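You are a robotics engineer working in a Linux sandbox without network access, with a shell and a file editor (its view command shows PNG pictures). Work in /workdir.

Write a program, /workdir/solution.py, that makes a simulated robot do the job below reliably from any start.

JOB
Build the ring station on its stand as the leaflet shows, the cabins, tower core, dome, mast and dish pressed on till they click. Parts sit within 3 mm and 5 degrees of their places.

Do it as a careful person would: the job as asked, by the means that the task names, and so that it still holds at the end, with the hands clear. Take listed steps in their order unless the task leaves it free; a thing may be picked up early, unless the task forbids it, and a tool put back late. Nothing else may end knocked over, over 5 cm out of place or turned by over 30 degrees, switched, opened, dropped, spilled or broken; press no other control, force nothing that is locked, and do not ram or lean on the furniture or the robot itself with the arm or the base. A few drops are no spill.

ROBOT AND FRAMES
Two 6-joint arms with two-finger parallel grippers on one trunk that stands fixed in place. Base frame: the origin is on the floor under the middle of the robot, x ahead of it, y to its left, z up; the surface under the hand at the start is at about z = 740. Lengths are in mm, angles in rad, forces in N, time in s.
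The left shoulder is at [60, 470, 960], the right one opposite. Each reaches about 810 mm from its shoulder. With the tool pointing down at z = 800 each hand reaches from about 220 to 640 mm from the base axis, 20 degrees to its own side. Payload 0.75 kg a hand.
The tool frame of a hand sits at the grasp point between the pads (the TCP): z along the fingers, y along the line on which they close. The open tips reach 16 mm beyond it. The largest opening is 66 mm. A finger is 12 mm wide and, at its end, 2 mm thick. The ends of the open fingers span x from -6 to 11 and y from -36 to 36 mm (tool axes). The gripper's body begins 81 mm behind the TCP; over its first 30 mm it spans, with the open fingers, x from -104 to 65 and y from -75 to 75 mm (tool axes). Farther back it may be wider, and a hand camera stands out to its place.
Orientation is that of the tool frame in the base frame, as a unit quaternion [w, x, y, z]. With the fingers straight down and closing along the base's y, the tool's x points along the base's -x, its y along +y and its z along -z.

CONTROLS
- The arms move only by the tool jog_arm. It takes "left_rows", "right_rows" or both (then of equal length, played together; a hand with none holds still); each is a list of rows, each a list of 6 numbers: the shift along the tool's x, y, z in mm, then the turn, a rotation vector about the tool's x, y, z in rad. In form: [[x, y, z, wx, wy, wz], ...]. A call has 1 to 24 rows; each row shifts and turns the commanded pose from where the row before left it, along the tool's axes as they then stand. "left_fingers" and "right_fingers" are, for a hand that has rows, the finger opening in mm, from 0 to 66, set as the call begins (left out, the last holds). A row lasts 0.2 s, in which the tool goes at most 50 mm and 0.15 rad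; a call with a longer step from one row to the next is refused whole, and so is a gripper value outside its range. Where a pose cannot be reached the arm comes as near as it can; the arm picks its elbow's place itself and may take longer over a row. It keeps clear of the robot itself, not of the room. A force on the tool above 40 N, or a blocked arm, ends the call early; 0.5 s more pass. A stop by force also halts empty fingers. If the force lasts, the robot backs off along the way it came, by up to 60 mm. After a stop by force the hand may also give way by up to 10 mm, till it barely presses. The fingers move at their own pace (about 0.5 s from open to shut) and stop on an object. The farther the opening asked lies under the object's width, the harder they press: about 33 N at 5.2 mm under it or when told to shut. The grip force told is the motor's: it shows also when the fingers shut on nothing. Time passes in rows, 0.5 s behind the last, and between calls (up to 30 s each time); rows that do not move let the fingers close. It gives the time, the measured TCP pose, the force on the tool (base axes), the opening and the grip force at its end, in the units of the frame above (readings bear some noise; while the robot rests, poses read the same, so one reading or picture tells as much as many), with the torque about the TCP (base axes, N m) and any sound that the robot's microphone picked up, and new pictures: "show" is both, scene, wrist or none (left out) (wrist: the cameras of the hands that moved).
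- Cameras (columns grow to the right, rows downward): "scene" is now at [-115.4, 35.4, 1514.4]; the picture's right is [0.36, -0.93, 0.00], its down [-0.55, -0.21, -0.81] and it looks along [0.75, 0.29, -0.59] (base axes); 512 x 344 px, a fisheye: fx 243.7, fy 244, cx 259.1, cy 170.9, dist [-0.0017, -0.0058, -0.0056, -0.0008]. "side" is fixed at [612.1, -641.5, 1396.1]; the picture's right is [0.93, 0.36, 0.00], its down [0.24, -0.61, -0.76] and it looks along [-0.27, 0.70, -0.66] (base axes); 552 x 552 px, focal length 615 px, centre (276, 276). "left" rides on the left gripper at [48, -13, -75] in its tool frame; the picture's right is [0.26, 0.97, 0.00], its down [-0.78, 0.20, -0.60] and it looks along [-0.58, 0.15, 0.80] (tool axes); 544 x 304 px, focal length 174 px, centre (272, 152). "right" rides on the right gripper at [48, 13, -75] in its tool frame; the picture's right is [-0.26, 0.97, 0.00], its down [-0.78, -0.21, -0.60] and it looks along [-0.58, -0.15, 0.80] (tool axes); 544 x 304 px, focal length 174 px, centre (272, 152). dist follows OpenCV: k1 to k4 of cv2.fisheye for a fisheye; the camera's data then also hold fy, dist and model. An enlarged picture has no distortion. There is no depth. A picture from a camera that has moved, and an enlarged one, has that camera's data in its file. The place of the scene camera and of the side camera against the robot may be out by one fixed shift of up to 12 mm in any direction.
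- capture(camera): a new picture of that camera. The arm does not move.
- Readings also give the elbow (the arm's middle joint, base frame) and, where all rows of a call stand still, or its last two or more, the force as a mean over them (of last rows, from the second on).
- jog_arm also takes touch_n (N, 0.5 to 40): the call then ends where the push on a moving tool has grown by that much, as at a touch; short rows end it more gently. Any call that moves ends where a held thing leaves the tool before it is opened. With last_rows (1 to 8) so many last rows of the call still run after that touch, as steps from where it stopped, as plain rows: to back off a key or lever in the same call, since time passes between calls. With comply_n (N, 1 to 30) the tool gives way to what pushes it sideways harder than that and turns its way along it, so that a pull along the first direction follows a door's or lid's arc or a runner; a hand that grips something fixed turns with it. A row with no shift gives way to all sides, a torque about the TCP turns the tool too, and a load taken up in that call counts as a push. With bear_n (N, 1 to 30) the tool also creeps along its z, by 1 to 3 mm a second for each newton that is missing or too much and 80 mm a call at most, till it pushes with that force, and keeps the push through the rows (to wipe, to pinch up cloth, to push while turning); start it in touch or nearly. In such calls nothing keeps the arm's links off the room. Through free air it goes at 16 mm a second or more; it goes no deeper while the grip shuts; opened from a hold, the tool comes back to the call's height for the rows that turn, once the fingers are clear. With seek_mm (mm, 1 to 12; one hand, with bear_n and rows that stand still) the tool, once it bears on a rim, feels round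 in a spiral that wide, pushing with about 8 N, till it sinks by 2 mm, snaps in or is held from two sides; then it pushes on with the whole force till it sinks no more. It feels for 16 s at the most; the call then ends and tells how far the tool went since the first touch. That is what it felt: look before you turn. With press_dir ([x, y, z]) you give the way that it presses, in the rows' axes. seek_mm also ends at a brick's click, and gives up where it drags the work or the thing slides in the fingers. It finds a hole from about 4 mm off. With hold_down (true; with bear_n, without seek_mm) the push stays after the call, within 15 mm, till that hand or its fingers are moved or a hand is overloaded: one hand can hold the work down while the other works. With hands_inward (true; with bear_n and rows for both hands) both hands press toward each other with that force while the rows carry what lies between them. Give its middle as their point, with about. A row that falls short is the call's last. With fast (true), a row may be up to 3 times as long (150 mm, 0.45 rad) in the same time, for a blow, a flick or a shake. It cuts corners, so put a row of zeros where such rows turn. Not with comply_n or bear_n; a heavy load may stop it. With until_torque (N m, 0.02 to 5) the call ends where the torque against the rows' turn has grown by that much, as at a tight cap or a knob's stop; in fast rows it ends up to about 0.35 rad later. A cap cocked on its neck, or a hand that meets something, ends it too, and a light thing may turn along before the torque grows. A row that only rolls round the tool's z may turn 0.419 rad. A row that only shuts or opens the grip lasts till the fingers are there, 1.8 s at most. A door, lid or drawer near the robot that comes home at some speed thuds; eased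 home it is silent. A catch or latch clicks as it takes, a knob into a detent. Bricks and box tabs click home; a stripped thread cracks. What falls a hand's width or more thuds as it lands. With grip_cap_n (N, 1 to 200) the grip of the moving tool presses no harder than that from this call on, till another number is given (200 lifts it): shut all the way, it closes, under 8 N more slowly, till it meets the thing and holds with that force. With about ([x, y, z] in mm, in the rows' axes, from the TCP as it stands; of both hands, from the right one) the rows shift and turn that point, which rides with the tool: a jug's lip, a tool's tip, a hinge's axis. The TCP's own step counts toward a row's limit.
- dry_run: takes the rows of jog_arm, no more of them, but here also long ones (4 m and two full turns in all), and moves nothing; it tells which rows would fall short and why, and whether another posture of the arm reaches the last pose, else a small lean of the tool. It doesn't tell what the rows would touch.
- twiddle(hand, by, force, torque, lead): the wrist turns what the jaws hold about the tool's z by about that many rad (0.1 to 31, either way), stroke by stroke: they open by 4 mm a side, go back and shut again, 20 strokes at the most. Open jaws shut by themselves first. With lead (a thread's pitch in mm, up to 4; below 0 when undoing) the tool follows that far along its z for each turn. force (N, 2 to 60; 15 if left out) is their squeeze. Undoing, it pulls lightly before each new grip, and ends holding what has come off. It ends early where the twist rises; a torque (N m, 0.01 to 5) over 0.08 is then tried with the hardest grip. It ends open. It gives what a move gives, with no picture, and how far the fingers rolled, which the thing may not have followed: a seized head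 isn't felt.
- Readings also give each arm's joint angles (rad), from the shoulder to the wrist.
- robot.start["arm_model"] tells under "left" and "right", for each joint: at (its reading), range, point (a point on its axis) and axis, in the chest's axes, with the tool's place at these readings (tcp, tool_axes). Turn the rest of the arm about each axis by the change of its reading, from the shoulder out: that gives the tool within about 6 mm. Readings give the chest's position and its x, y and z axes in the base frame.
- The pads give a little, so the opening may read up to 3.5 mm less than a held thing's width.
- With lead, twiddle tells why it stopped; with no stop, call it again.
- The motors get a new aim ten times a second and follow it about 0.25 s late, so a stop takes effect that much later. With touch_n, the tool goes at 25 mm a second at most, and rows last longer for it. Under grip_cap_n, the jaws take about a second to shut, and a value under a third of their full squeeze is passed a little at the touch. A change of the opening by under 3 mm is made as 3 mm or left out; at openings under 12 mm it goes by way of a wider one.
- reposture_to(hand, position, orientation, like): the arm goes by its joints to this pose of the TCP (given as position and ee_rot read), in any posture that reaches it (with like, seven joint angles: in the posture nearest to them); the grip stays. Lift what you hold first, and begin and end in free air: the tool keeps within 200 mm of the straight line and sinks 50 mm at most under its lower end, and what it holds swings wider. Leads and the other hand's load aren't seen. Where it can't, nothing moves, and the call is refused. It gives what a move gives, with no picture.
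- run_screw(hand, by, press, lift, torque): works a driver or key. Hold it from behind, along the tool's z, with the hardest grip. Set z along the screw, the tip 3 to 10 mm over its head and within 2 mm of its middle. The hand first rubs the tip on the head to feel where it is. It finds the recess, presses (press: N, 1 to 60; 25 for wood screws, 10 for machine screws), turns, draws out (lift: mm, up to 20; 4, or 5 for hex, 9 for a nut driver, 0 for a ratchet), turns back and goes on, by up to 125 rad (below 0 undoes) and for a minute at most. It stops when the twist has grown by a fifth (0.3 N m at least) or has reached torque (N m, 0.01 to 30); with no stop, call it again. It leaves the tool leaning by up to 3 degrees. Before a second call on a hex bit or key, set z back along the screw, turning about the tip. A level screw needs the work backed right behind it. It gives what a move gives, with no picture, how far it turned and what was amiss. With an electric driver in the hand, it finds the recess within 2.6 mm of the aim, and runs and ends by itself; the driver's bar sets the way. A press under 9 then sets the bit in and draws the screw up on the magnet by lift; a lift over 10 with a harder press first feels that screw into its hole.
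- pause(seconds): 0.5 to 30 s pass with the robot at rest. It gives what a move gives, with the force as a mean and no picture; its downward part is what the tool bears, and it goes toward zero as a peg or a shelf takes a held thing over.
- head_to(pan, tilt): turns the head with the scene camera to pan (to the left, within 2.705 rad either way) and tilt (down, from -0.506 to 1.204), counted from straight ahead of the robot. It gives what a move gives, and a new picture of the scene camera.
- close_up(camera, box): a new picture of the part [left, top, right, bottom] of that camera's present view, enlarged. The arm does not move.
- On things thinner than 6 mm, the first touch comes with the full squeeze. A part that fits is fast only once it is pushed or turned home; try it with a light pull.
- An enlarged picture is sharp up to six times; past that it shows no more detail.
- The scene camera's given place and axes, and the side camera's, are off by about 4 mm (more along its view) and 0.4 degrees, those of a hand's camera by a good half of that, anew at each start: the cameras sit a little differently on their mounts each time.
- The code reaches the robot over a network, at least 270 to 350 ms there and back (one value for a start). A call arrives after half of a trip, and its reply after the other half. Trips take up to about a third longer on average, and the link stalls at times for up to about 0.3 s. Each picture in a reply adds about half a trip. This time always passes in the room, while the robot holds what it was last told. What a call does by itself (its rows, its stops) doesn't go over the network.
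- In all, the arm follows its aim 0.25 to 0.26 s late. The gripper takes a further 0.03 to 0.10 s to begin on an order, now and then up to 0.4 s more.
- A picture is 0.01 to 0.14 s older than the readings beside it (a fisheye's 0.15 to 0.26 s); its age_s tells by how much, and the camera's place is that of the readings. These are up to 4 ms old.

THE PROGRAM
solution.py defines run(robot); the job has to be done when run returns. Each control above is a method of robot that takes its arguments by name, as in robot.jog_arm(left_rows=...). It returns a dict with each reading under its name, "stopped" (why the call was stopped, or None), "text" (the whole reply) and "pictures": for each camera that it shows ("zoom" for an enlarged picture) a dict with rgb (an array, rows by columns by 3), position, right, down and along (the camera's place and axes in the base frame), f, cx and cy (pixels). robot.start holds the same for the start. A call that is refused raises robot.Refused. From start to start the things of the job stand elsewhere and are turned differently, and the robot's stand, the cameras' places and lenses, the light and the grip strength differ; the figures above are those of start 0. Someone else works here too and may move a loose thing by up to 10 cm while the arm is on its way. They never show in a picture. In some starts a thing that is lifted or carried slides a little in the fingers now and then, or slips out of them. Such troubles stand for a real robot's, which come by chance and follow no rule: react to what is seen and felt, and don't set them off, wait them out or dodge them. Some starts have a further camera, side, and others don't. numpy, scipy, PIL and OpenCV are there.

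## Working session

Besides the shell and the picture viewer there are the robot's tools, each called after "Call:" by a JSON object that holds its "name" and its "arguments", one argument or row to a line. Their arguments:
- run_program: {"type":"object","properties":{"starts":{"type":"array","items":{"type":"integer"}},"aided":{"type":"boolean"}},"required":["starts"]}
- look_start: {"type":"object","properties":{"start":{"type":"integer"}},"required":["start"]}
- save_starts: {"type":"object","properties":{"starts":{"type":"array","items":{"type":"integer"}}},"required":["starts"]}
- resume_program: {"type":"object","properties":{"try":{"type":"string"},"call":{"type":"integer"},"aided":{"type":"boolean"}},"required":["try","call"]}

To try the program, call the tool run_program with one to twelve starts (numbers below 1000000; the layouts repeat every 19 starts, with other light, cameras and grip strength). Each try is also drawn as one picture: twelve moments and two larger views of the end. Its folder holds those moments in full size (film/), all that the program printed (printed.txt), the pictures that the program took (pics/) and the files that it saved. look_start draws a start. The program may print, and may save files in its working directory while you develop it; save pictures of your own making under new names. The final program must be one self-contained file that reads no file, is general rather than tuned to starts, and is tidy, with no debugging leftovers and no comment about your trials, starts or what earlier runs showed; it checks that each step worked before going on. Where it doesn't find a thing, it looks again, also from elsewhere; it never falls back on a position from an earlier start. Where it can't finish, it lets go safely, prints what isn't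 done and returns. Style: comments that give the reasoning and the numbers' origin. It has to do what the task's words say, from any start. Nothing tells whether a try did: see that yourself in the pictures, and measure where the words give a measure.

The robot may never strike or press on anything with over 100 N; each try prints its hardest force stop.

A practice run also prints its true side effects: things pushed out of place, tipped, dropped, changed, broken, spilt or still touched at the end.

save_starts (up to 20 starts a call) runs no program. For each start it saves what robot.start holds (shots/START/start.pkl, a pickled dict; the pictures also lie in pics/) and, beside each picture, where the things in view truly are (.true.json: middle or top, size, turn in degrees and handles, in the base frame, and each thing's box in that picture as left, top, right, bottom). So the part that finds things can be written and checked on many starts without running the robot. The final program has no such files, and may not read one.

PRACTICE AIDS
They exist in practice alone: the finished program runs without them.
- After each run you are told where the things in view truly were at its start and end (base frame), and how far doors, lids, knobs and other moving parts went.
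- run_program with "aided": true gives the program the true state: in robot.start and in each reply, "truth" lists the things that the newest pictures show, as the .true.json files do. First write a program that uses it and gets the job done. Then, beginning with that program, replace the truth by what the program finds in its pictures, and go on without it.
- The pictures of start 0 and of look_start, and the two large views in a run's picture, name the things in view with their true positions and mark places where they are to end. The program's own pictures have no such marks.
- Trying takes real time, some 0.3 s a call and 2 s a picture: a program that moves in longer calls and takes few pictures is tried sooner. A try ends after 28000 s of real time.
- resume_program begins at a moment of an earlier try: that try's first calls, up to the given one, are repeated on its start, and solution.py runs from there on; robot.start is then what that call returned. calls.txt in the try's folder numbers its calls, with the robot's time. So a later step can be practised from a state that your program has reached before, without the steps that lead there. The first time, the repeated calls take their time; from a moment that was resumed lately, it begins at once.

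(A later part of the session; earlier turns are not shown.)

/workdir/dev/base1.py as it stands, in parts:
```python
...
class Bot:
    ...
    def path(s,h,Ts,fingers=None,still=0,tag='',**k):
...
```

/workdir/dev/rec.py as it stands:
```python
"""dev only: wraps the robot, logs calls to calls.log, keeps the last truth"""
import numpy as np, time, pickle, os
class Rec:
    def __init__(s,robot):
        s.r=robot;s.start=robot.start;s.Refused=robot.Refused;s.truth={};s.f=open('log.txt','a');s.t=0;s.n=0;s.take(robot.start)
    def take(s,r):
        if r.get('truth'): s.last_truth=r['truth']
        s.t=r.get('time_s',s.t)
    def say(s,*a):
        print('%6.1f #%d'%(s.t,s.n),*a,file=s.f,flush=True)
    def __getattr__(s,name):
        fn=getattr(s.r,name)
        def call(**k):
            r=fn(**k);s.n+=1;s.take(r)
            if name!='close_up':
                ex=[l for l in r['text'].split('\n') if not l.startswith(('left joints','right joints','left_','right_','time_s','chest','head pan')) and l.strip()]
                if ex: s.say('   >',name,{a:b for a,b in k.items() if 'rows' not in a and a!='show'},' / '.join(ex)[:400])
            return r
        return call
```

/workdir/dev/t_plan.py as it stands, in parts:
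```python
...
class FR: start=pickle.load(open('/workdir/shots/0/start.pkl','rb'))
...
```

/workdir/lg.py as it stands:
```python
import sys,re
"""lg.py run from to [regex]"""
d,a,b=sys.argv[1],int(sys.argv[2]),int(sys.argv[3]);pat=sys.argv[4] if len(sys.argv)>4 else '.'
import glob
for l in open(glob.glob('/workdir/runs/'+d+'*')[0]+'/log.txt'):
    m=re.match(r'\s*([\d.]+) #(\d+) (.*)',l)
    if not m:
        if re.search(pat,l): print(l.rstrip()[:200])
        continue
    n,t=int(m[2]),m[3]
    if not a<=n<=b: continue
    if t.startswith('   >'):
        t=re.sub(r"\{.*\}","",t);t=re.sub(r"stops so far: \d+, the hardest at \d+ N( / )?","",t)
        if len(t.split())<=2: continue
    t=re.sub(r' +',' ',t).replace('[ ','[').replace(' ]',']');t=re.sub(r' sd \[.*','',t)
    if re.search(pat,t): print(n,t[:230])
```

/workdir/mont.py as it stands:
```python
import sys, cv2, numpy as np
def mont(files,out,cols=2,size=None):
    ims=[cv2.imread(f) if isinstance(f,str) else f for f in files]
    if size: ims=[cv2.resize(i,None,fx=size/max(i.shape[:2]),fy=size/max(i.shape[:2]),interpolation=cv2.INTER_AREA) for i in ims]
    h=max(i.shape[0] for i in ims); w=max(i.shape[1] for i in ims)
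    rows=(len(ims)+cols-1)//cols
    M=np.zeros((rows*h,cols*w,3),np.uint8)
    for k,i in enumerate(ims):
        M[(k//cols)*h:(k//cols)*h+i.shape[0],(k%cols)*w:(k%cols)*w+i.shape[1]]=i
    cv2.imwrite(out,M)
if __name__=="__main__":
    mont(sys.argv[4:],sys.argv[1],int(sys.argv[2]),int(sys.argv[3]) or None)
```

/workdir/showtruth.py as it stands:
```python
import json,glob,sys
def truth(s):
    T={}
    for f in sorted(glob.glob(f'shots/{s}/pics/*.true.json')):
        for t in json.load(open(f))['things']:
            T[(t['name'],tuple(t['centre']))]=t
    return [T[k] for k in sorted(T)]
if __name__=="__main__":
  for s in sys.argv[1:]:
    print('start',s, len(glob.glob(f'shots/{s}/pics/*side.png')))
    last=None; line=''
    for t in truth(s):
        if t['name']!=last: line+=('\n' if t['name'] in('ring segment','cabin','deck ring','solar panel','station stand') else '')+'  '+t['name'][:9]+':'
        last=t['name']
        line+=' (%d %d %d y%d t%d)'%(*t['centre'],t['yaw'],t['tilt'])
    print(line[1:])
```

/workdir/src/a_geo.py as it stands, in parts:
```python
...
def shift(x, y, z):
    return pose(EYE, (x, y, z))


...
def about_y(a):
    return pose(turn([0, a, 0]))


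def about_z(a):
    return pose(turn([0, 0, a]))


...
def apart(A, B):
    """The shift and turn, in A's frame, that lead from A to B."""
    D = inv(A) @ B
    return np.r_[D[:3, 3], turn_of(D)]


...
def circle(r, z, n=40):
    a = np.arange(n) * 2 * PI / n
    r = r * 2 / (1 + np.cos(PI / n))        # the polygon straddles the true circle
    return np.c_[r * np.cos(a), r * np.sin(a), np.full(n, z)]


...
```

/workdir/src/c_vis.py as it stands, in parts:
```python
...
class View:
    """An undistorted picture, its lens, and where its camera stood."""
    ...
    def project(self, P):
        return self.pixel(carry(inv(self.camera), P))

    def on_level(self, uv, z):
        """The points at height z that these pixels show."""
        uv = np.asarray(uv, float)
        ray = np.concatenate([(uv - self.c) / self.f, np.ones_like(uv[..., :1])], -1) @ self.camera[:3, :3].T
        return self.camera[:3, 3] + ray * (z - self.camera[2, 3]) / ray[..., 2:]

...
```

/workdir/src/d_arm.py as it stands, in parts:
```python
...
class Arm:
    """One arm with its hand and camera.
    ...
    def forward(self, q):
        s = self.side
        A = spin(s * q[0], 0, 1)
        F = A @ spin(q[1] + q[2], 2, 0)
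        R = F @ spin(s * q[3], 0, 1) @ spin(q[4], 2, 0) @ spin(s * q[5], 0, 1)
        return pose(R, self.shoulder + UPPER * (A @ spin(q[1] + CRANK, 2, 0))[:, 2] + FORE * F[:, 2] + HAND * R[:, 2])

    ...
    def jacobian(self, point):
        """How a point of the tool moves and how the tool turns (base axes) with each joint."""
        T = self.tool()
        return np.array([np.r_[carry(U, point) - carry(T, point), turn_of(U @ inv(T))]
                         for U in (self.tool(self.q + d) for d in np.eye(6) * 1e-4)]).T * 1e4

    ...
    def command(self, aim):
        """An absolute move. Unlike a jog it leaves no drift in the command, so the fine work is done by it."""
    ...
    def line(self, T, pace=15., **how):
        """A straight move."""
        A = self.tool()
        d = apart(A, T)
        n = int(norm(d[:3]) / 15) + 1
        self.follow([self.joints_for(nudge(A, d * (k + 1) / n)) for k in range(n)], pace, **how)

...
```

```bash
cd /workdir && cat > dev/t_press4.py <<'EOF'
from dv import *
D=pickle.load(open('runs/019_start8/press.pkl','rb'))+pickle.load(open('runs/018_start8/press.pkl','rb'))[7:18]
D=[d for d in D if d[0]!='up']
for lam in(0,.02,.05,.1,.2,.4):
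    A=[];y=[]
    for tag,aim,q,W,J,T in D:
        J=J.copy();J[:3]/=1000
        if lam==0: M=np.linalg.pinv(J[:3].T)
        else: M=(inv(J@J.T+np.diag([0,0,0,1,1,1])/lam**2*.01)@J)[:3]
        A.append(np.c_[M*(q-aim),EYE]);y.append(W[:3])
    A=np.concatenate(A);y=np.concatenate(y);x=np.linalg.lstsq(A,y,rcond=None)[0]
    print(lam,x,np.std((y-A@x).reshape(-1,3),0))
EOF
python3 dev/t_press4.py
```

```text
0 [   71.26   275.63   247.5    103.8    120.71 11827.78     0.3      0.33     7.35] [1.44 1.55 1.63]
0.02 [ 67.66 273.51 248.47 109.98 123.86 180.32   0.29   0.32   7.42] [1.45 1.61 1.61]
0.05 [ 69.35 271.68 246.23  92.17 133.04  27.38   0.31   0.34   7.39] [1.5  1.66 1.59]
0.1 [ 70.04 266.95 242.74  85.52 157.19  10.85   0.22   0.25   7.27] [1.63 1.81 1.59]
0.2 [ 67.2  264.19 246.41 115.24 143.1    5.77  -0.25  -0.26   7.43] [2.03 2.23 1.67]
0.4 [ 62.16 259.81 243.5  284.35 116.17   4.5   -0.4   -0.39   7.95] [2.41 2.62 1.85]
```

```bash
cd /workdir && cat > solution.py <<'EOF'
import sys; sys.path[:0]=['/workdir/src','/workdir/dev']
import devrun,pickle
from h_build import *
def hook(b,R):
    D=[]
    for arm,T in((b.arms[1],shift(400,-100,880)@about_z(.8)@DOWN),(b.arms[0],shift(420,20,900)@about_z(-.9)@about_y(-.4)@DOWN)):
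        b.travel(arm,T,30);a0=arm.aim.copy()
        size=np.array([1.2,3,2,1.2,1.2,2])*1e-3
        seq=[0]+list(range(1,13))+list(range(11,-13,-1))+list(range(-11,3))+[8,2,8,2,-4,-10,-4,2,8,14]
        for k in seq:
            arm.command(a0+k*size);D.append((arm.name,k,arm.aim.copy(),arm.q.copy(),np.array(arm.reply[arm.name+'_joint angles'])[[0,1,3,4,5,6]],arm.force))
    pickle.dump(D,open('st.pkl','wb'))
def run(robot):
    devrun.run(robot,resume='/workdir/runs/017_start8/ck49.pkl',hook=hook)
EOF
```

```text
(no output)
```

Call:
{"name": "resume_program", "arguments": {
  "try": "017_start8",
  "call": 49
}}

```text
start 8: the program ran to its end; ended at 264 s after 125 calls; force stops 0; side effects: none; picture: runs/020_start8/film.png
truly, at the start (base frame, mm): station stand middle [398.0, -57.0, 773.0], turned -97.0 degrees; ring segment middle [610.0, 261.0, 745.0], turned -104.0 degrees; cabin middle [496.0, 112.0, 754.0], turned -90.0 degrees; ring segment middle [442.0, 226.0, 750.0], turned -90.0 degrees; cabin middle [432.0, 112.0, 754.0], turned -90.0 degrees; ring segment middle [384.0, 226.0, 750.0], turned -90.0 degrees; cabin middle [368.0, 112.0, 754.0], turned -90.0 degrees; ring segment middle [326.0, 226.0, 750.0], turned -90.0 degrees; cabin middle [277.0, 136.0, 754.0], turned 11.0 degrees; deck ring middle [413.0, -337.0, 750.0], turned -88.0 degrees; solar panel middle [483.0, -247.0, 785.0], turned -88.0 degrees; solar panel middle [487.0, -337.0, 785.0], turned -88.0 degrees; tower core middle [371.0, -245.0, 759.0], turned 15.0 degrees; dome middle [356.0, -303.0, 756.0], turned -90.0 degrees; mast middle [307.0, -376.0, 751.0], turned -134.0 degrees; radar dish middle [441.0, -258.0, 754.0], turned -27.0 degrees
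truly, at the end (base frame, mm): station stand middle [398.0, -57.0, 773.0], turned -97.0 degrees; ring segment middle [610.0, 261.0, 745.0], turned -104.0 degrees; cabin middle [496.0, 112.0, 754.0], turned -90.0 degrees; ring segment middle [442.0, 226.0, 750.0], turned -90.0 degrees; cabin middle [432.0, 112.0, 754.0], turned -90.0 degrees; ring segment middle [384.0, 226.0, 750.0], turned -90.0 degrees; cabin middle [368.0, 112.0, 754.0], turned -90.0 degrees; ring segment middle [326.0, 226.0, 750.0], turned -90.0 degrees; cabin middle [277.0, 136.0, 754.0], turned 11.0 degrees; deck ring middle [413.0, -337.0, 750.0], turned -88.0 degrees; solar panel middle [483.0, -247.0, 785.0], turned -88.0 degrees; solar panel middle [487.0, -337.0, 785.0], turned -88.0 degrees; tower core middle [371.0, -245.0, 759.0], turned 15.0 degrees; dome middle [356.0, -303.0, 756.0], turned -90.0 degrees; mast middle [307.0, -376.0, 751.0], turned -134.0 degrees; radar dish middle [441.0, -258.0, 754.0], turned -27.0 degrees
```

```bash
cd /workdir && python3 -c "import matplotlib; print(matplotlib.__version__)"; cat > dev/plot.py <<'EOF'
import numpy as np,cv2
def panel(series,w=420,h=260,title='',dots=True):
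    I=np.full((h,w,3),255,np.uint8);X=np.concatenate([s[0] for s in series]);Y=np.concatenate([s[1] for s in series])
    x0,x1,y0,y1=X.min(),X.max()+1e-9,Y.min(),Y.max()+1e-9
    f=lambda x,y:(int(35+(x-x0)/(x1-x0)*(w-45)),int(h-20-(y-y0)/(y1-y0)*(h-40)))
    for y in np.linspace(y0,y1,5): cv2.line(I,f(x0,y),f(x1,y),(225,225,225));cv2.putText(I,'%.1f'%y,(0,f(x0,y)[1]+4),0,.35,(0,0,0))
    for x in np.linspace(x0,x1,5): cv2.putText(I,'%.1f'%x,(f(x,y0)[0]-15,h-5),0,.35,(0,0,0))
    for (x,y),c in zip(series,[(255,0,0),(0,0,255),(0,150,0),(200,0,200),(0,150,200),(0,0,0)]*9):
        P=[f(a,b) for a,b in zip(x,y)]
        for a,b in zip(P,P[1:]): cv2.line(I,a,b,c,1,cv2.LINE_AA)
        if dots:
            for a in P: cv2.circle(I,a,2,c,-1)
    cv2.putText(I,title,(50,12),0,.45,(0,0,0));return I
def grid(ps,n,out):
    while len(ps)%n: ps.append(ps[0]*0+255)
    cv2.imwrite(out,np.vstack([np.hstack(ps[i:i+n]) for i in range(0,len(ps),n)]))
EOF
cat > dev/t_st.py <<'EOF'
from dv import *
from plot import *
D=pickle.load(open(sys.argv[1],'rb'));ps=[]
for n in('right','left'):
    E=[d for d in D if d[0]==n];A=np.array([d[2] for d in E]);Q=np.array([d[3] for d in E])
    for j in range(6):
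        x=(A[:,j]-A[0,j])*1e3;y=(Q[:,j]-A[:,j])*1e3
        ps.append(panel([(x[:51],y[:51]),(x[50:],y[50:])],title='%s j%d lag vs aim'%(n,j+1)))
grid(ps,3,'/tmp/p.png')
EOF
python3 dev/t_st.py runs/020_start8/st.pkl
```

```text
Traceback (most recent call last):
  File "<string>", line 1, in <module>
    import matplotlib; print(matplotlib.__version__)
    ^^^^^^^^^^^^^^^^^
ModuleNotFoundError: No module named 'matplotlib'
```

View /tmp/p.png

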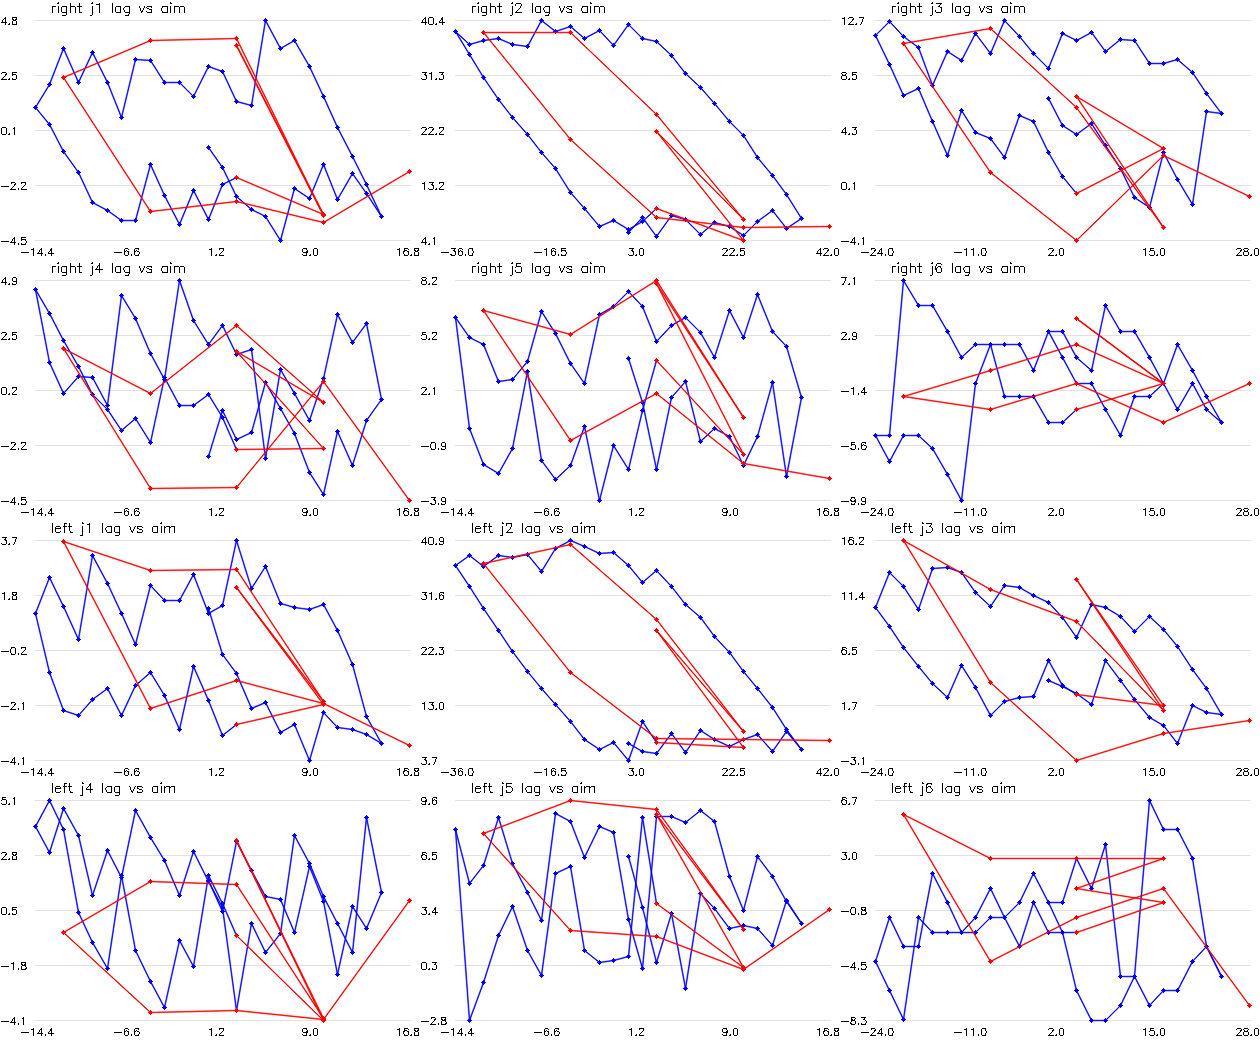

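```bash
cd /workdir && cat > dev/t_st2.py <<'EOF'
from dv import *
from d_arm import *
from t_plan import FR
from plot import *
D=pickle.load(open(sys.argv[1],'rb'));ps=[]
np.set_printoptions(precision=1)
for n in('right','left'):
    arm=Arm(FR,n)
    E=[d for d in D if d[0]==n];A=np.array([d[2] for d in E]);Q=np.array([d[3] for d in E])
    Z=[]
    for sl in(slice(3,13),slice(23,37)):
        L=(Q-A)[sl];L=L-L.mean(0);Z.append(L)
    L=np.concatenate(Z);arm.q=Q[0];J=arm.jacobian(np.zeros(3))
    print(n,'joint sd',L.std(0)*1e3,'cart sd',(L@J.T).std(0)*[1,1,1,1e3,1e3,1e3]);print(np.corrcoef(L.T))
    P=np.array([arm.forward(q)[:3,3] for q in Q])
    for j in range(6): ps.append(panel([(np.arange(51),(Q[:51,j]-Q[0,j])*1e3),(np.arange(51),(A[:51,j]-Q[0,j])*1e3)],title='%s j%d'%(n,j+1)))
grid(ps[:6],3,'/tmp/p.png')
EOF
python3 dev/t_st2.py runs/020_start8/st.pkl
```

```text
right joint sd [0.8 1.3 2.  1.6 1.7 2.6] cart sd [0.5 0.6 0.9 1.9 2.9 2.1]
[[ 1.  -0.1 -0.2 -0.6 -0.3  0.6]
 [-0.1  1.  -0.1  0.4  0.6  0. ]
 [-0.2 -0.1  1.   0.3 -0.  -0.3]
 [-0.6  0.4  0.3  1.   0.6 -0.5]
 [-0.3  0.6 -0.   0.6  1.  -0.2]
 [ 0.6  0.  -0.3 -0.5 -0.2  1. ]]
left joint sd [0.7 1.6 1.6 1.3 2.2 1.7] cart sd [0.6 0.4 1.2 2.6 2.9 1.3]
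[[ 1.   0.1  0.4 -0.3 -0.2  0.4]
 [ 0.1  1.  -0.   0.1  0.8  0.1]
 [ 0.4 -0.   1.   0.1 -0.2 -0. ]
 [-0.3  0.1  0.1  1.   0.4 -0.6]
 [-0.2  0.8 -0.2  0.4  1.  -0.1]
 [ 0.4  0.1 -0.  -0.6 -0.1  1. ]]
```

View /tmp/p.png

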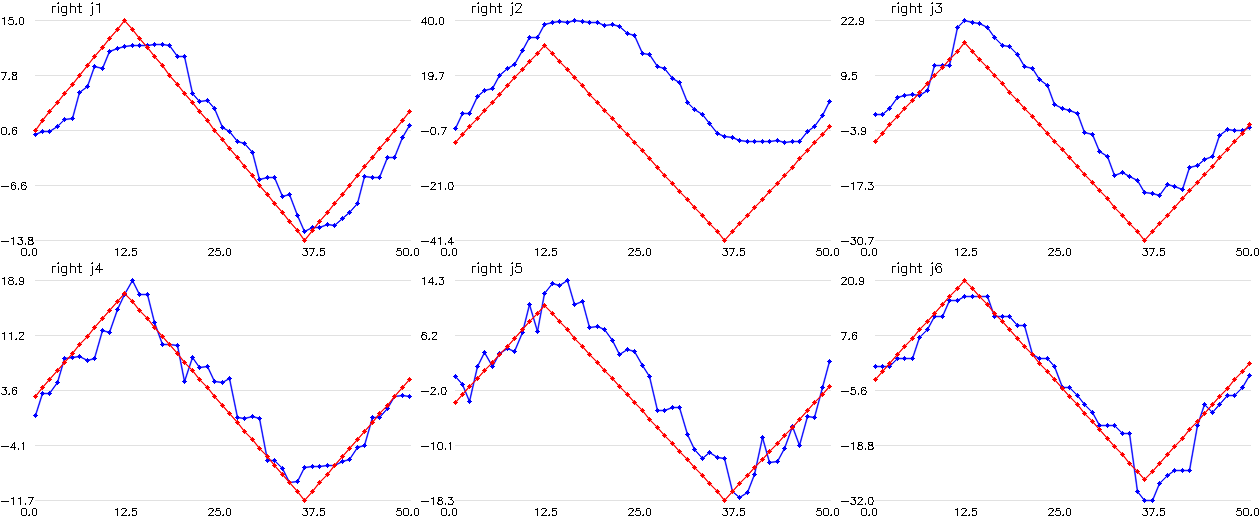

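```bash
cd /workdir && cat > solution.py <<'EOF'
import sys; sys.path[:0]=['/workdir/src','/workdir/dev']
import devrun,pickle
from h_build import *
def hook(b,R):
    D=[]
    for arm,T,n in((b.arms[1],shift(400,-100,880)@about_z(.8)@DOWN,1),(b.arms[0],shift(420,20,900)@about_z(-.9)@about_y(-.4)@DOWN,4)):
        b.travel(arm,T,30);arm.command(arm.aim);a0=arm.aim.copy()
        size=np.array([1.2,3,2,1.2,1.2,2])*1e-3
        seq=[0]+list(range(1,13))+list(range(11,-13,-1))+list(range(-11,3))+[8,2,8,2,-4,-10,-4,2,8,14]
        for k in seq:
            P=[arm.forward(a) for a in np.linspace(arm.aim,a0+k*size,n+1)]
            arm.jog([apart(A,B) for A,B in zip(P,P[1:])]);arm.aim=a0+k*size
            D.append((arm.name,k,arm.aim.copy(),arm.q.copy(),np.array(arm.reply[arm.name+'_joint angles'])[[0,1,3,4,5,6]],arm.force))
    pickle.dump(D,open('st.pkl','wb'))
def run(robot):
    devrun.run(robot,resume='/workdir/runs/017_start8/ck49.pkl',hook=hook)
EOF
```

```text
(no output)
```

Call:
{"name": "resume_program", "arguments": {
  "try": "017_start8",
  "call": 49
}}

```text
start 8: the program ran to its end; ended at 303 s after 127 calls; force stops 0; side effects: none; picture: runs/021_start8/film.png
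truly, at the start (base frame, mm): station stand middle [398.0, -57.0, 773.0], turned -97.0 degrees; ring segment middle [610.0, 261.0, 745.0], turned -104.0 degrees; cabin middle [496.0, 112.0, 754.0], turned -90.0 degrees; ring segment middle [442.0, 226.0, 750.0], turned -90.0 degrees; cabin middle [432.0, 112.0, 754.0], turned -90.0 degrees; ring segment middle [384.0, 226.0, 750.0], turned -90.0 degrees; cabin middle [368.0, 112.0, 754.0], turned -90.0 degrees; ring segment middle [326.0, 226.0, 750.0], turned -90.0 degrees; cabin middle [277.0, 136.0, 754.0], turned 11.0 degrees; deck ring middle [413.0, -337.0, 750.0], turned -88.0 degrees; solar panel middle [483.0, -247.0, 785.0], turned -88.0 degrees; solar panel middle [487.0, -337.0, 785.0], turned -88.0 degrees; tower core middle [371.0, -245.0, 759.0], turned 15.0 degrees; dome middle [356.0, -303.0, 756.0], turned -90.0 degrees; mast middle [307.0, -376.0, 751.0], turned -134.0 degrees; radar dish middle [441.0, -258.0, 754.0], turned -27.0 degrees
truly, at the end (base frame, mm): station stand middle [398.0, -57.0, 773.0], turned -97.0 degrees; ring segment middle [610.0, 261.0, 745.0], turned -104.0 degrees; cabin middle [496.0, 112.0, 754.0], turned -90.0 degrees; ring segment middle [442.0, 226.0, 750.0], turned -90.0 degrees; cabin middle [432.0, 112.0, 754.0], turned -90.0 degrees; ring segment middle [384.0, 226.0, 750.0], turned -90.0 degrees; cabin middle [368.0, 112.0, 754.0], turned -90.0 degrees; ring segment middle [326.0, 226.0, 750.0], turned -90.0 degrees; cabin middle [277.0, 136.0, 754.0], turned 11.0 degrees; deck ring middle [413.0, -337.0, 750.0], turned -88.0 degrees; solar panel middle [483.0, -247.0, 785.0], turned -88.0 degrees; solar panel middle [487.0, -337.0, 785.0], turned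 -88.0 degrees; tower core middle [371.0, -245.0, 759.0], turned 15.0 degrees; dome middle [356.0, -303.0, 756.0], turned -90.0 degrees; mast middle [307.0, -376.0, 751.0], turned -134.0 degrees; radar dish middle [441.0, -258.0, 754.0], turned -27.0 degrees
```

```bash
cd /workdir && python3 dev/t_st2.py runs/021_start8/st.pkl | grep joint;  python3 dev/t_st.py runs/021_start8/st.pkl
```

```text
right joint sd [0.9 1.8 2.  1.3 2.6 2.1] cart sd [0.4 0.4 0.7 2.2 1.8 2.3]
left joint sd [0.9 2.5 5.  1.8 3.5 2.7] cart sd [0.7 0.7 1.  2.6 2.1 1.6]
```

View /tmp/p.png

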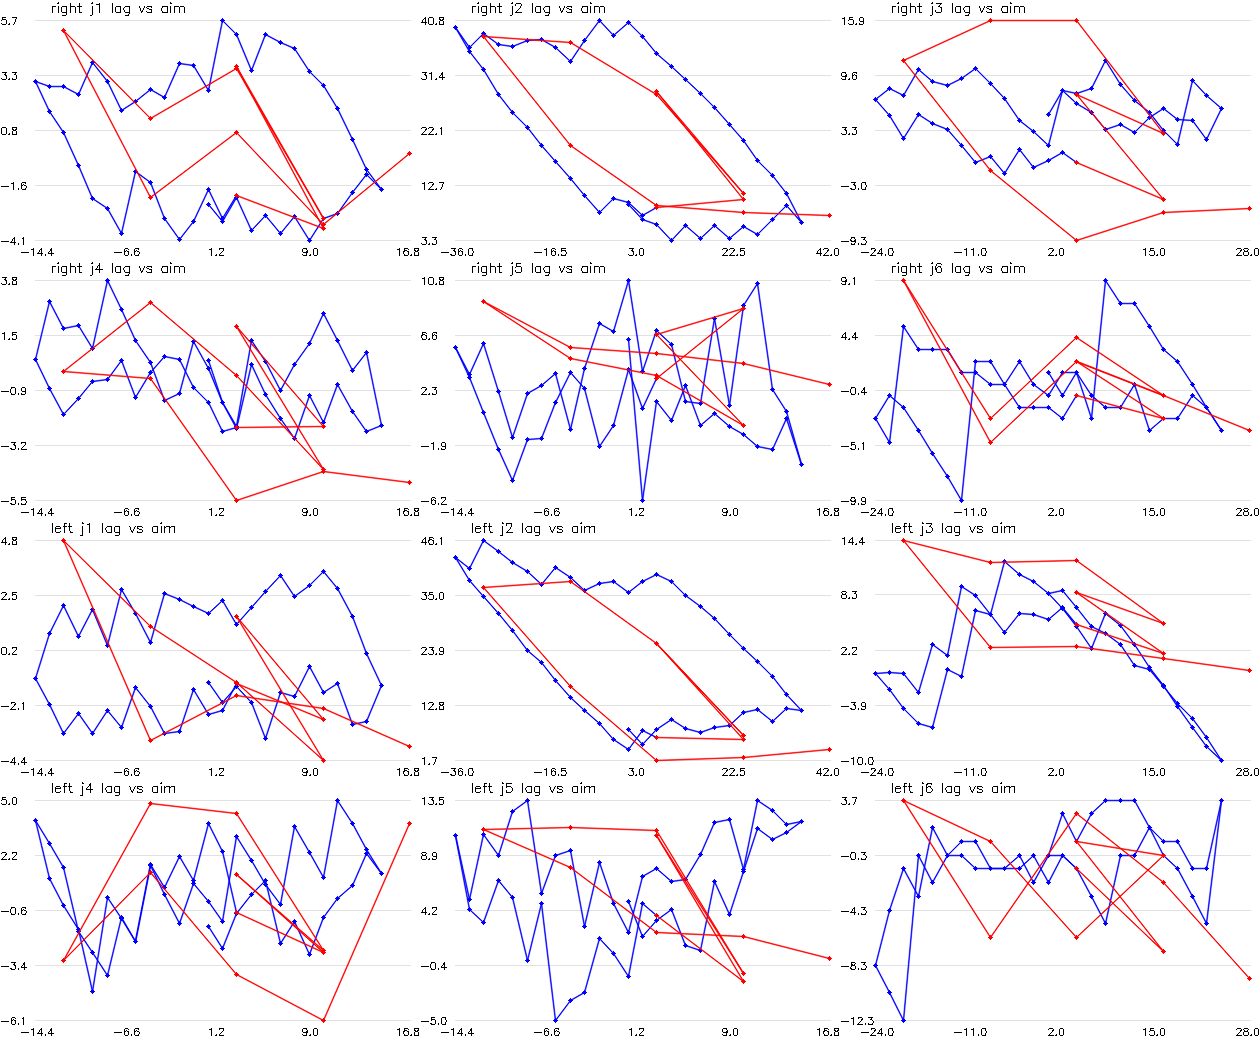

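```bash
cd /workdir && ls shots/ shots/0 shots/0/pics; python3 - <<'EOF'
import sys;sys.path[:0]=['dev']
from dv import *
fs=[]
for n in (0,3):
    d=pickle.load(open(f'shots/{n}/start.pkl','rb'))
    for c in('scene','side'):
        if c in d['pictures']:
            p=d['pictures'][c];print(n,c,p['position']);cv2.imwrite(f'/tmp/{n}{c}.png',cv2.resize(p['rgb'][...,::-1],None,fx=2,fy=2,interpolation=cv2.INTER_CUBIC))
EOF
ls runs/017_start3/film runs/017_start3/pics | head -30; python3 lg.py 017_start3 176 195
```

```text
shots/:
0
1
2
3
4
5
6
7
8
9

shots/0:
pics
start.pkl

shots/0/pics:
000_left.json
000_left.png
000_left.true.json
000_right.json
000_right.png
000_right.true.json
000_scene.json
000_scene.png
000_scene.true.json
000_side.json
000_side.png
000_side.true.json
0 scene [-115.4   35.4 1514.4]
0 side [ 612.1 -641.5 1396.1]
3 scene [-117.1    0.  1498.4]
3 side [ 915.7  178.6 1592.2]
runs/017_start3/film:
00_0s.png
01_22s.png
02_44s.png
03_65s.png
04_87s.png
05_116s.png
06_142s.png
07_177s.png
08_212s.png
09_251s.png
10_309s.png
11_349s.png

runs/017_start3/pics:
000_left.json
000_left.png
000_right.json
000_right.png
000_scene.json
000_scene.png
000_side.json
000_side.png
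004_scene.json
004_scene.png
005_zoom.json
005_zoom.png
006_zoom.json
006_zoom.png
007_zoom.json
176 station match 0.74 n 313 [-0.2 0.07 0.15 0.16 0.31 -0.01]
176 placed segment match 0.94 [0.01 0.05 1.81 0.56 -2.03 -0.05]
176 == checkpoint segment 3 cpu 37
178 inspect segment match 0.97 rim 0.98 [-3.15 -0.62 -1.41] tilt 4.9
178 pick left segment cost 8.2 lean 23 width 17 [312.36 337.64 747.75]
184 at grasp [0.23 0.35 0.38 -0.09 0.12 0.08]
185 gripped 16.7 33.6
189 held match 0.86 [0.51 0.81 0.81 -2.43 -0.14 -1.58]
190  > jog_arm left hand out of reach, approached as far as the arm can: row 2 (row 2: the arm would meet the robot's body; short by 8.0 mm and 0.017 rad)
191  > reposture_to stops so far: 1 / stopped (left hand): the arm was blocked (hand on the robot's body); the commanded pose is now the measured one
191 TROUBLE stopped (left hand): the arm was blocked (hand on the robot's body); the commanded pose is now the measured one
191 end cpu 44
```

View /workdir/runs/017_start3/film.png

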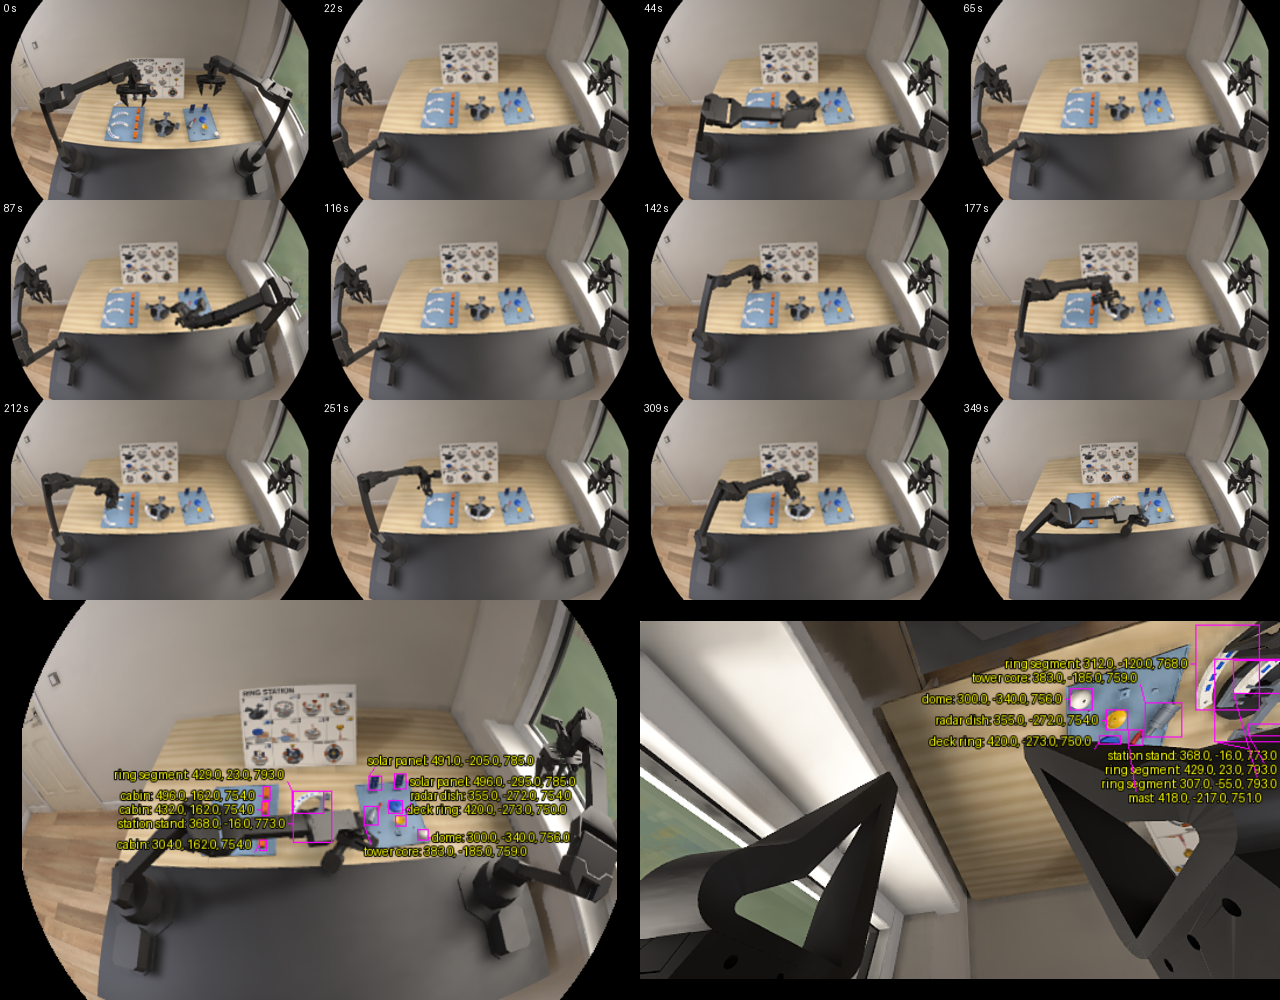

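```bash
cd /workdir && python3 - <<'EOF'
import sys;sys.path[:0]=['dev']
from dv import *
out=[]
for n in range(10):
    d=pickle.load(open(f'shots/{n}/start.pkl','rb'))
    if 'side' in d['pictures'] and len(out)<4:
        v=View(d['pictures']['side']);I=v.rgb[...,::-1].copy();print(n,v.camera[:3,3])
        for x,z,c in((180,890,(0,255,0)),(160,890,(0,255,255)),(255,740,(255,0,255))):
            for y in range(-600,601,25):
                u=v.project(np.array([x,y,z]));cv2.circle(I,(int(u[0]),int(u[1])),1,c,-1)
        out.append(cv2.resize(I,(552,552)))
cv2.imwrite('/tmp/p.png',np.vstack([np.hstack(out[:2]),np.hstack(out[2:])]))
EOF
```

```text
0 [ 612.1 -641.5 1396.1]
1 [ 725.4  369.7 1614. ]
2 [ 782.3 -670.3 1890.8]
3 [ 915.7  178.6 1592.2]
```

View /tmp/p.png

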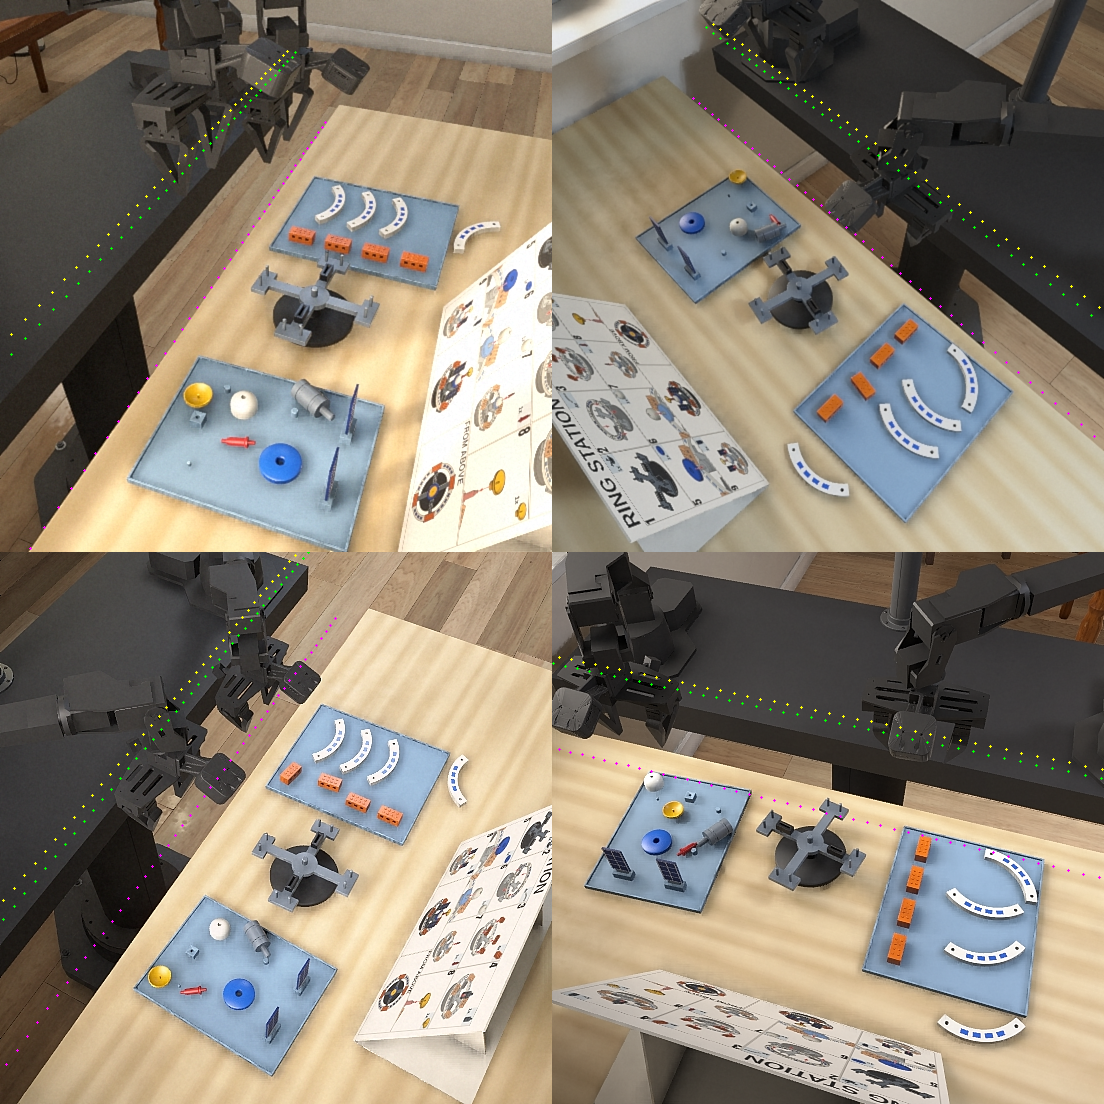

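```bash
cd /workdir && python3 - <<'EOF'
import sys;sys.path[:0]=['dev']
from dv import *
def line(v,uv):
    ray=v.camera[:3,:3]@np.r_[(np.array(uv)-v.c)/v.f,1];c=v.camera[:3,3]
    return c[[0,2]],ray[[0,2]]
V={n:pickle.load(open(f'shots/{n}/start.pkl','rb'))['pictures'] for n in range(4)}
for n,uvs in((1,[(718-552,42),(716-552,68)]),(2,[(308,568-552),(308,595-552)]),(3,[(850-552,738-552),(850-552,765-552)])):
    v=View(V[n]['side']);k=v.w/552
    for uv in uvs:
        print(n,uv,[v.on_level(np.array(uv)*k,z).round().tolist() for z in(900,880,840,800)])
p=V[3]['scene'];I=p['rgb'];print(p['position'],p['along'])
import glob,json
f=sorted(glob.glob('runs/017_start3/pics/00[5-9]_zoom.png'))
for g in f[:3]:
    j=json.load(open(g[:-3]+'json'));j['rgb']=cv2.imread(g)[...,::-1];v=View(j)
    col=v.rgb[:,v.w//2].astype(int).sum(1);k=np.argmin(np.diff(cv2.blur(col.astype(np.float32),(1,3)).ravel())[v.h//2:])+v.h//2
    print(g,k,v.h,[v.on_level((v.w//2,k),z).round().tolist() for z in(900,880,740)])
EOF
```

```text
1 (166, 42) [[199.0, -530.0, 900.0], [185.0, -556.0, 880.0], [155.0, -606.0, 840.0], [126.0, -657.0, 800.0]]
1 (164, 68) [[254.0, -465.0, 900.0], [241.0, -489.0, 880.0], [214.0, -535.0, 840.0], [188.0, -582.0, 800.0]]
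2 (308, 16) [[209.0, 538.0, 900.0], [198.0, 562.0, 880.0], [175.0, 611.0, 840.0], [152.0, 660.0, 800.0]]
2 (308, 43) [[248.0, 461.0, 900.0], [238.0, 484.0, 880.0], [216.0, 529.0, 840.0], [195.0, 575.0, 800.0]]
3 (298, 186) [[218.0, 3.0, 900.0], [198.0, -2.0, 880.0], [157.0, -12.0, 840.0], [117.0, -22.0, 800.0]]
3 (298, 213) [[276.0, 19.0, 900.0], [257.0, 15.0, 880.0], [220.0, 6.0, 840.0], [183.0, -3.0, 800.0]]
[-117.1    0.  1498.4] [ 0.7   0.   -0.72]
runs/017_start3/pics/005_zoom.png 312 512 [[196.0, 224.0, 900.0], [207.0, 231.0, 880.0], [282.0, 285.0, 740.0]]
runs/017_start3/pics/006_zoom.png 402 512 [[149.0, -42.0, 900.0], [158.0, -43.0, 880.0], [223.0, -52.0, 740.0]]
runs/017_start3/pics/007_zoom.png 370 512 [[150.0, -299.0, 900.0], [159.0, -309.0, 880.0], [224.0, -379.0, 740.0]]
```

```bash
cd /workdir && cat dev/t_plan.py; python3 showtruth.py 0 1 2 3 4 5 6 7 9 | grep -E "start|station|solar"; ls runs/00[1-4]*/ | head -40
```

```text
from dv import *
from f_plan import *
import showtruth; os.chdir('/workdir')
class FR: start=pickle.load(open('/workdir/shots/0/start.pkl','rb'))
def scene(st,move=(0,0)):
    L=pickle.load(open(f'dev/lay{st}.pkl','rb'));sc=Scene(None);T=[Thing(KINDS[n],t) for n,t in L]
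    sc.stand,sc.leaflet,sc.trays,sc.loose=T[0],T[1],T[2:4],T[4:];sc.stand.T=shift(*move,0)@sc.stand.T
    return sc
def lean(T): return np.degrees(np.arccos(-T[2,2]))*(1 if T[2,0]<0 else -1)
if __name__=='__main__':
  arms=[Arm(FR,'left'),Arm(FR,'right')]
  for st in map(int,sys.argv[1:]):
    sc=scene(st);P=Planner(sc,arms);t0=time.time();out=[]
    for name,places in STEPS:
        places=list(places);n=0
        while places and n<12:
            n+=1
            p=P.plan([t for t in sc.loose if t.kind.name==name],places)
            if p is None: out.append(name+' NONE');break
            out.append('%s%s %.1f %d/%d%s'%(p.arm.name[0].upper(),name[:3],p.cost,lean(p.source@p.grasp.G),lean(p.target@p.grasp.G),'' if p.place is not None else '>(%d,%d)'%tuple(p.target[:2,3])))
            if p.place is None: p.thing.T=p.target
            else:
                sc.loose.remove(p.thing);sc.add_built(p.thing.kind,p.place);places=[x for x in places if x is not p.place]
    print(st,sc.stand.T[:2,3].round(),'%.0fs'%(time.time()-t0),' | '.join(out),flush=True)
start 0 1
  solar pan: (537 -187 785 y-88 t2) (540 -277 785 y-88 t2)
  station s: (431 -8 773 y87 t0)  tower cor: (487 -167 759 y-118 t90)
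start 1 1
  solar pan: (546 -285 785 y-90 t2) (546 -195 785 y-90 t2)
  station s: (433 -14 773 y-100 t0)  tower cor: (378 -162 759 y-106 t90)
start 2 1
  solar pan: (591 -329 785 y-93 t2) (596 -239 785 y-93 t2)
  station s: (506 -56 773 y-89 t0)  tower cor: (501 -207 759 y-123 t90)
start 3 1
  solar pan: (491 -205 785 y-87 t2) (496 -295 785 y-87 t2)
  station s: (368 -16 773 y78 t0)  tower cor: (383 -185 759 y61 t90)
start 4 1
  solar pan: (486 -437 785 y-90 t2) (487 -347 785 y-90 t2)
  station s: (402 -166 773 y171 t0)  tower cor: (444 -365 759 y-23 t90)
start 5 1
  solar pan: (543 -444 785 y-90 t2) (543 -354 785 y-90 t2)
  station s: (526 -150 773 y89 t0)  tower cor: (506 -330 759 y-30 t90)
start 6 1
  solar pan: (546 -335 785 y-90 t2) (546 -245 785 y-90 t2)
  station s: (420 -66 773 y-179 t0)  tower cor: (481 -210 759 y-18 t90)
start 7 1
  solar pan: (596 -335 785 y-90 t2) (596 -245 785 y-90 t2)
  station s: (497 -64 773 y172 t0)  tower cor: (548 -232 760 y22 t89)
start 9 1
  solar pan: (496 -335 785 y-90 t2) (496 -245 785 y-90 t2)
  station s: (423 -66 773 y-10 t0)  tower cor: (450 -236 759 y157 t90)
runs/002_start0/:
calls.txt
film
film.png
pics
printed.txt
solution.py

runs/003_start0/:
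calls.txt
film
film.png
pics
printed.txt
solution.py

runs/004_start0/:
calls.txt
film
film.png
log.pkl
pics
printed.txt
solution.py
```

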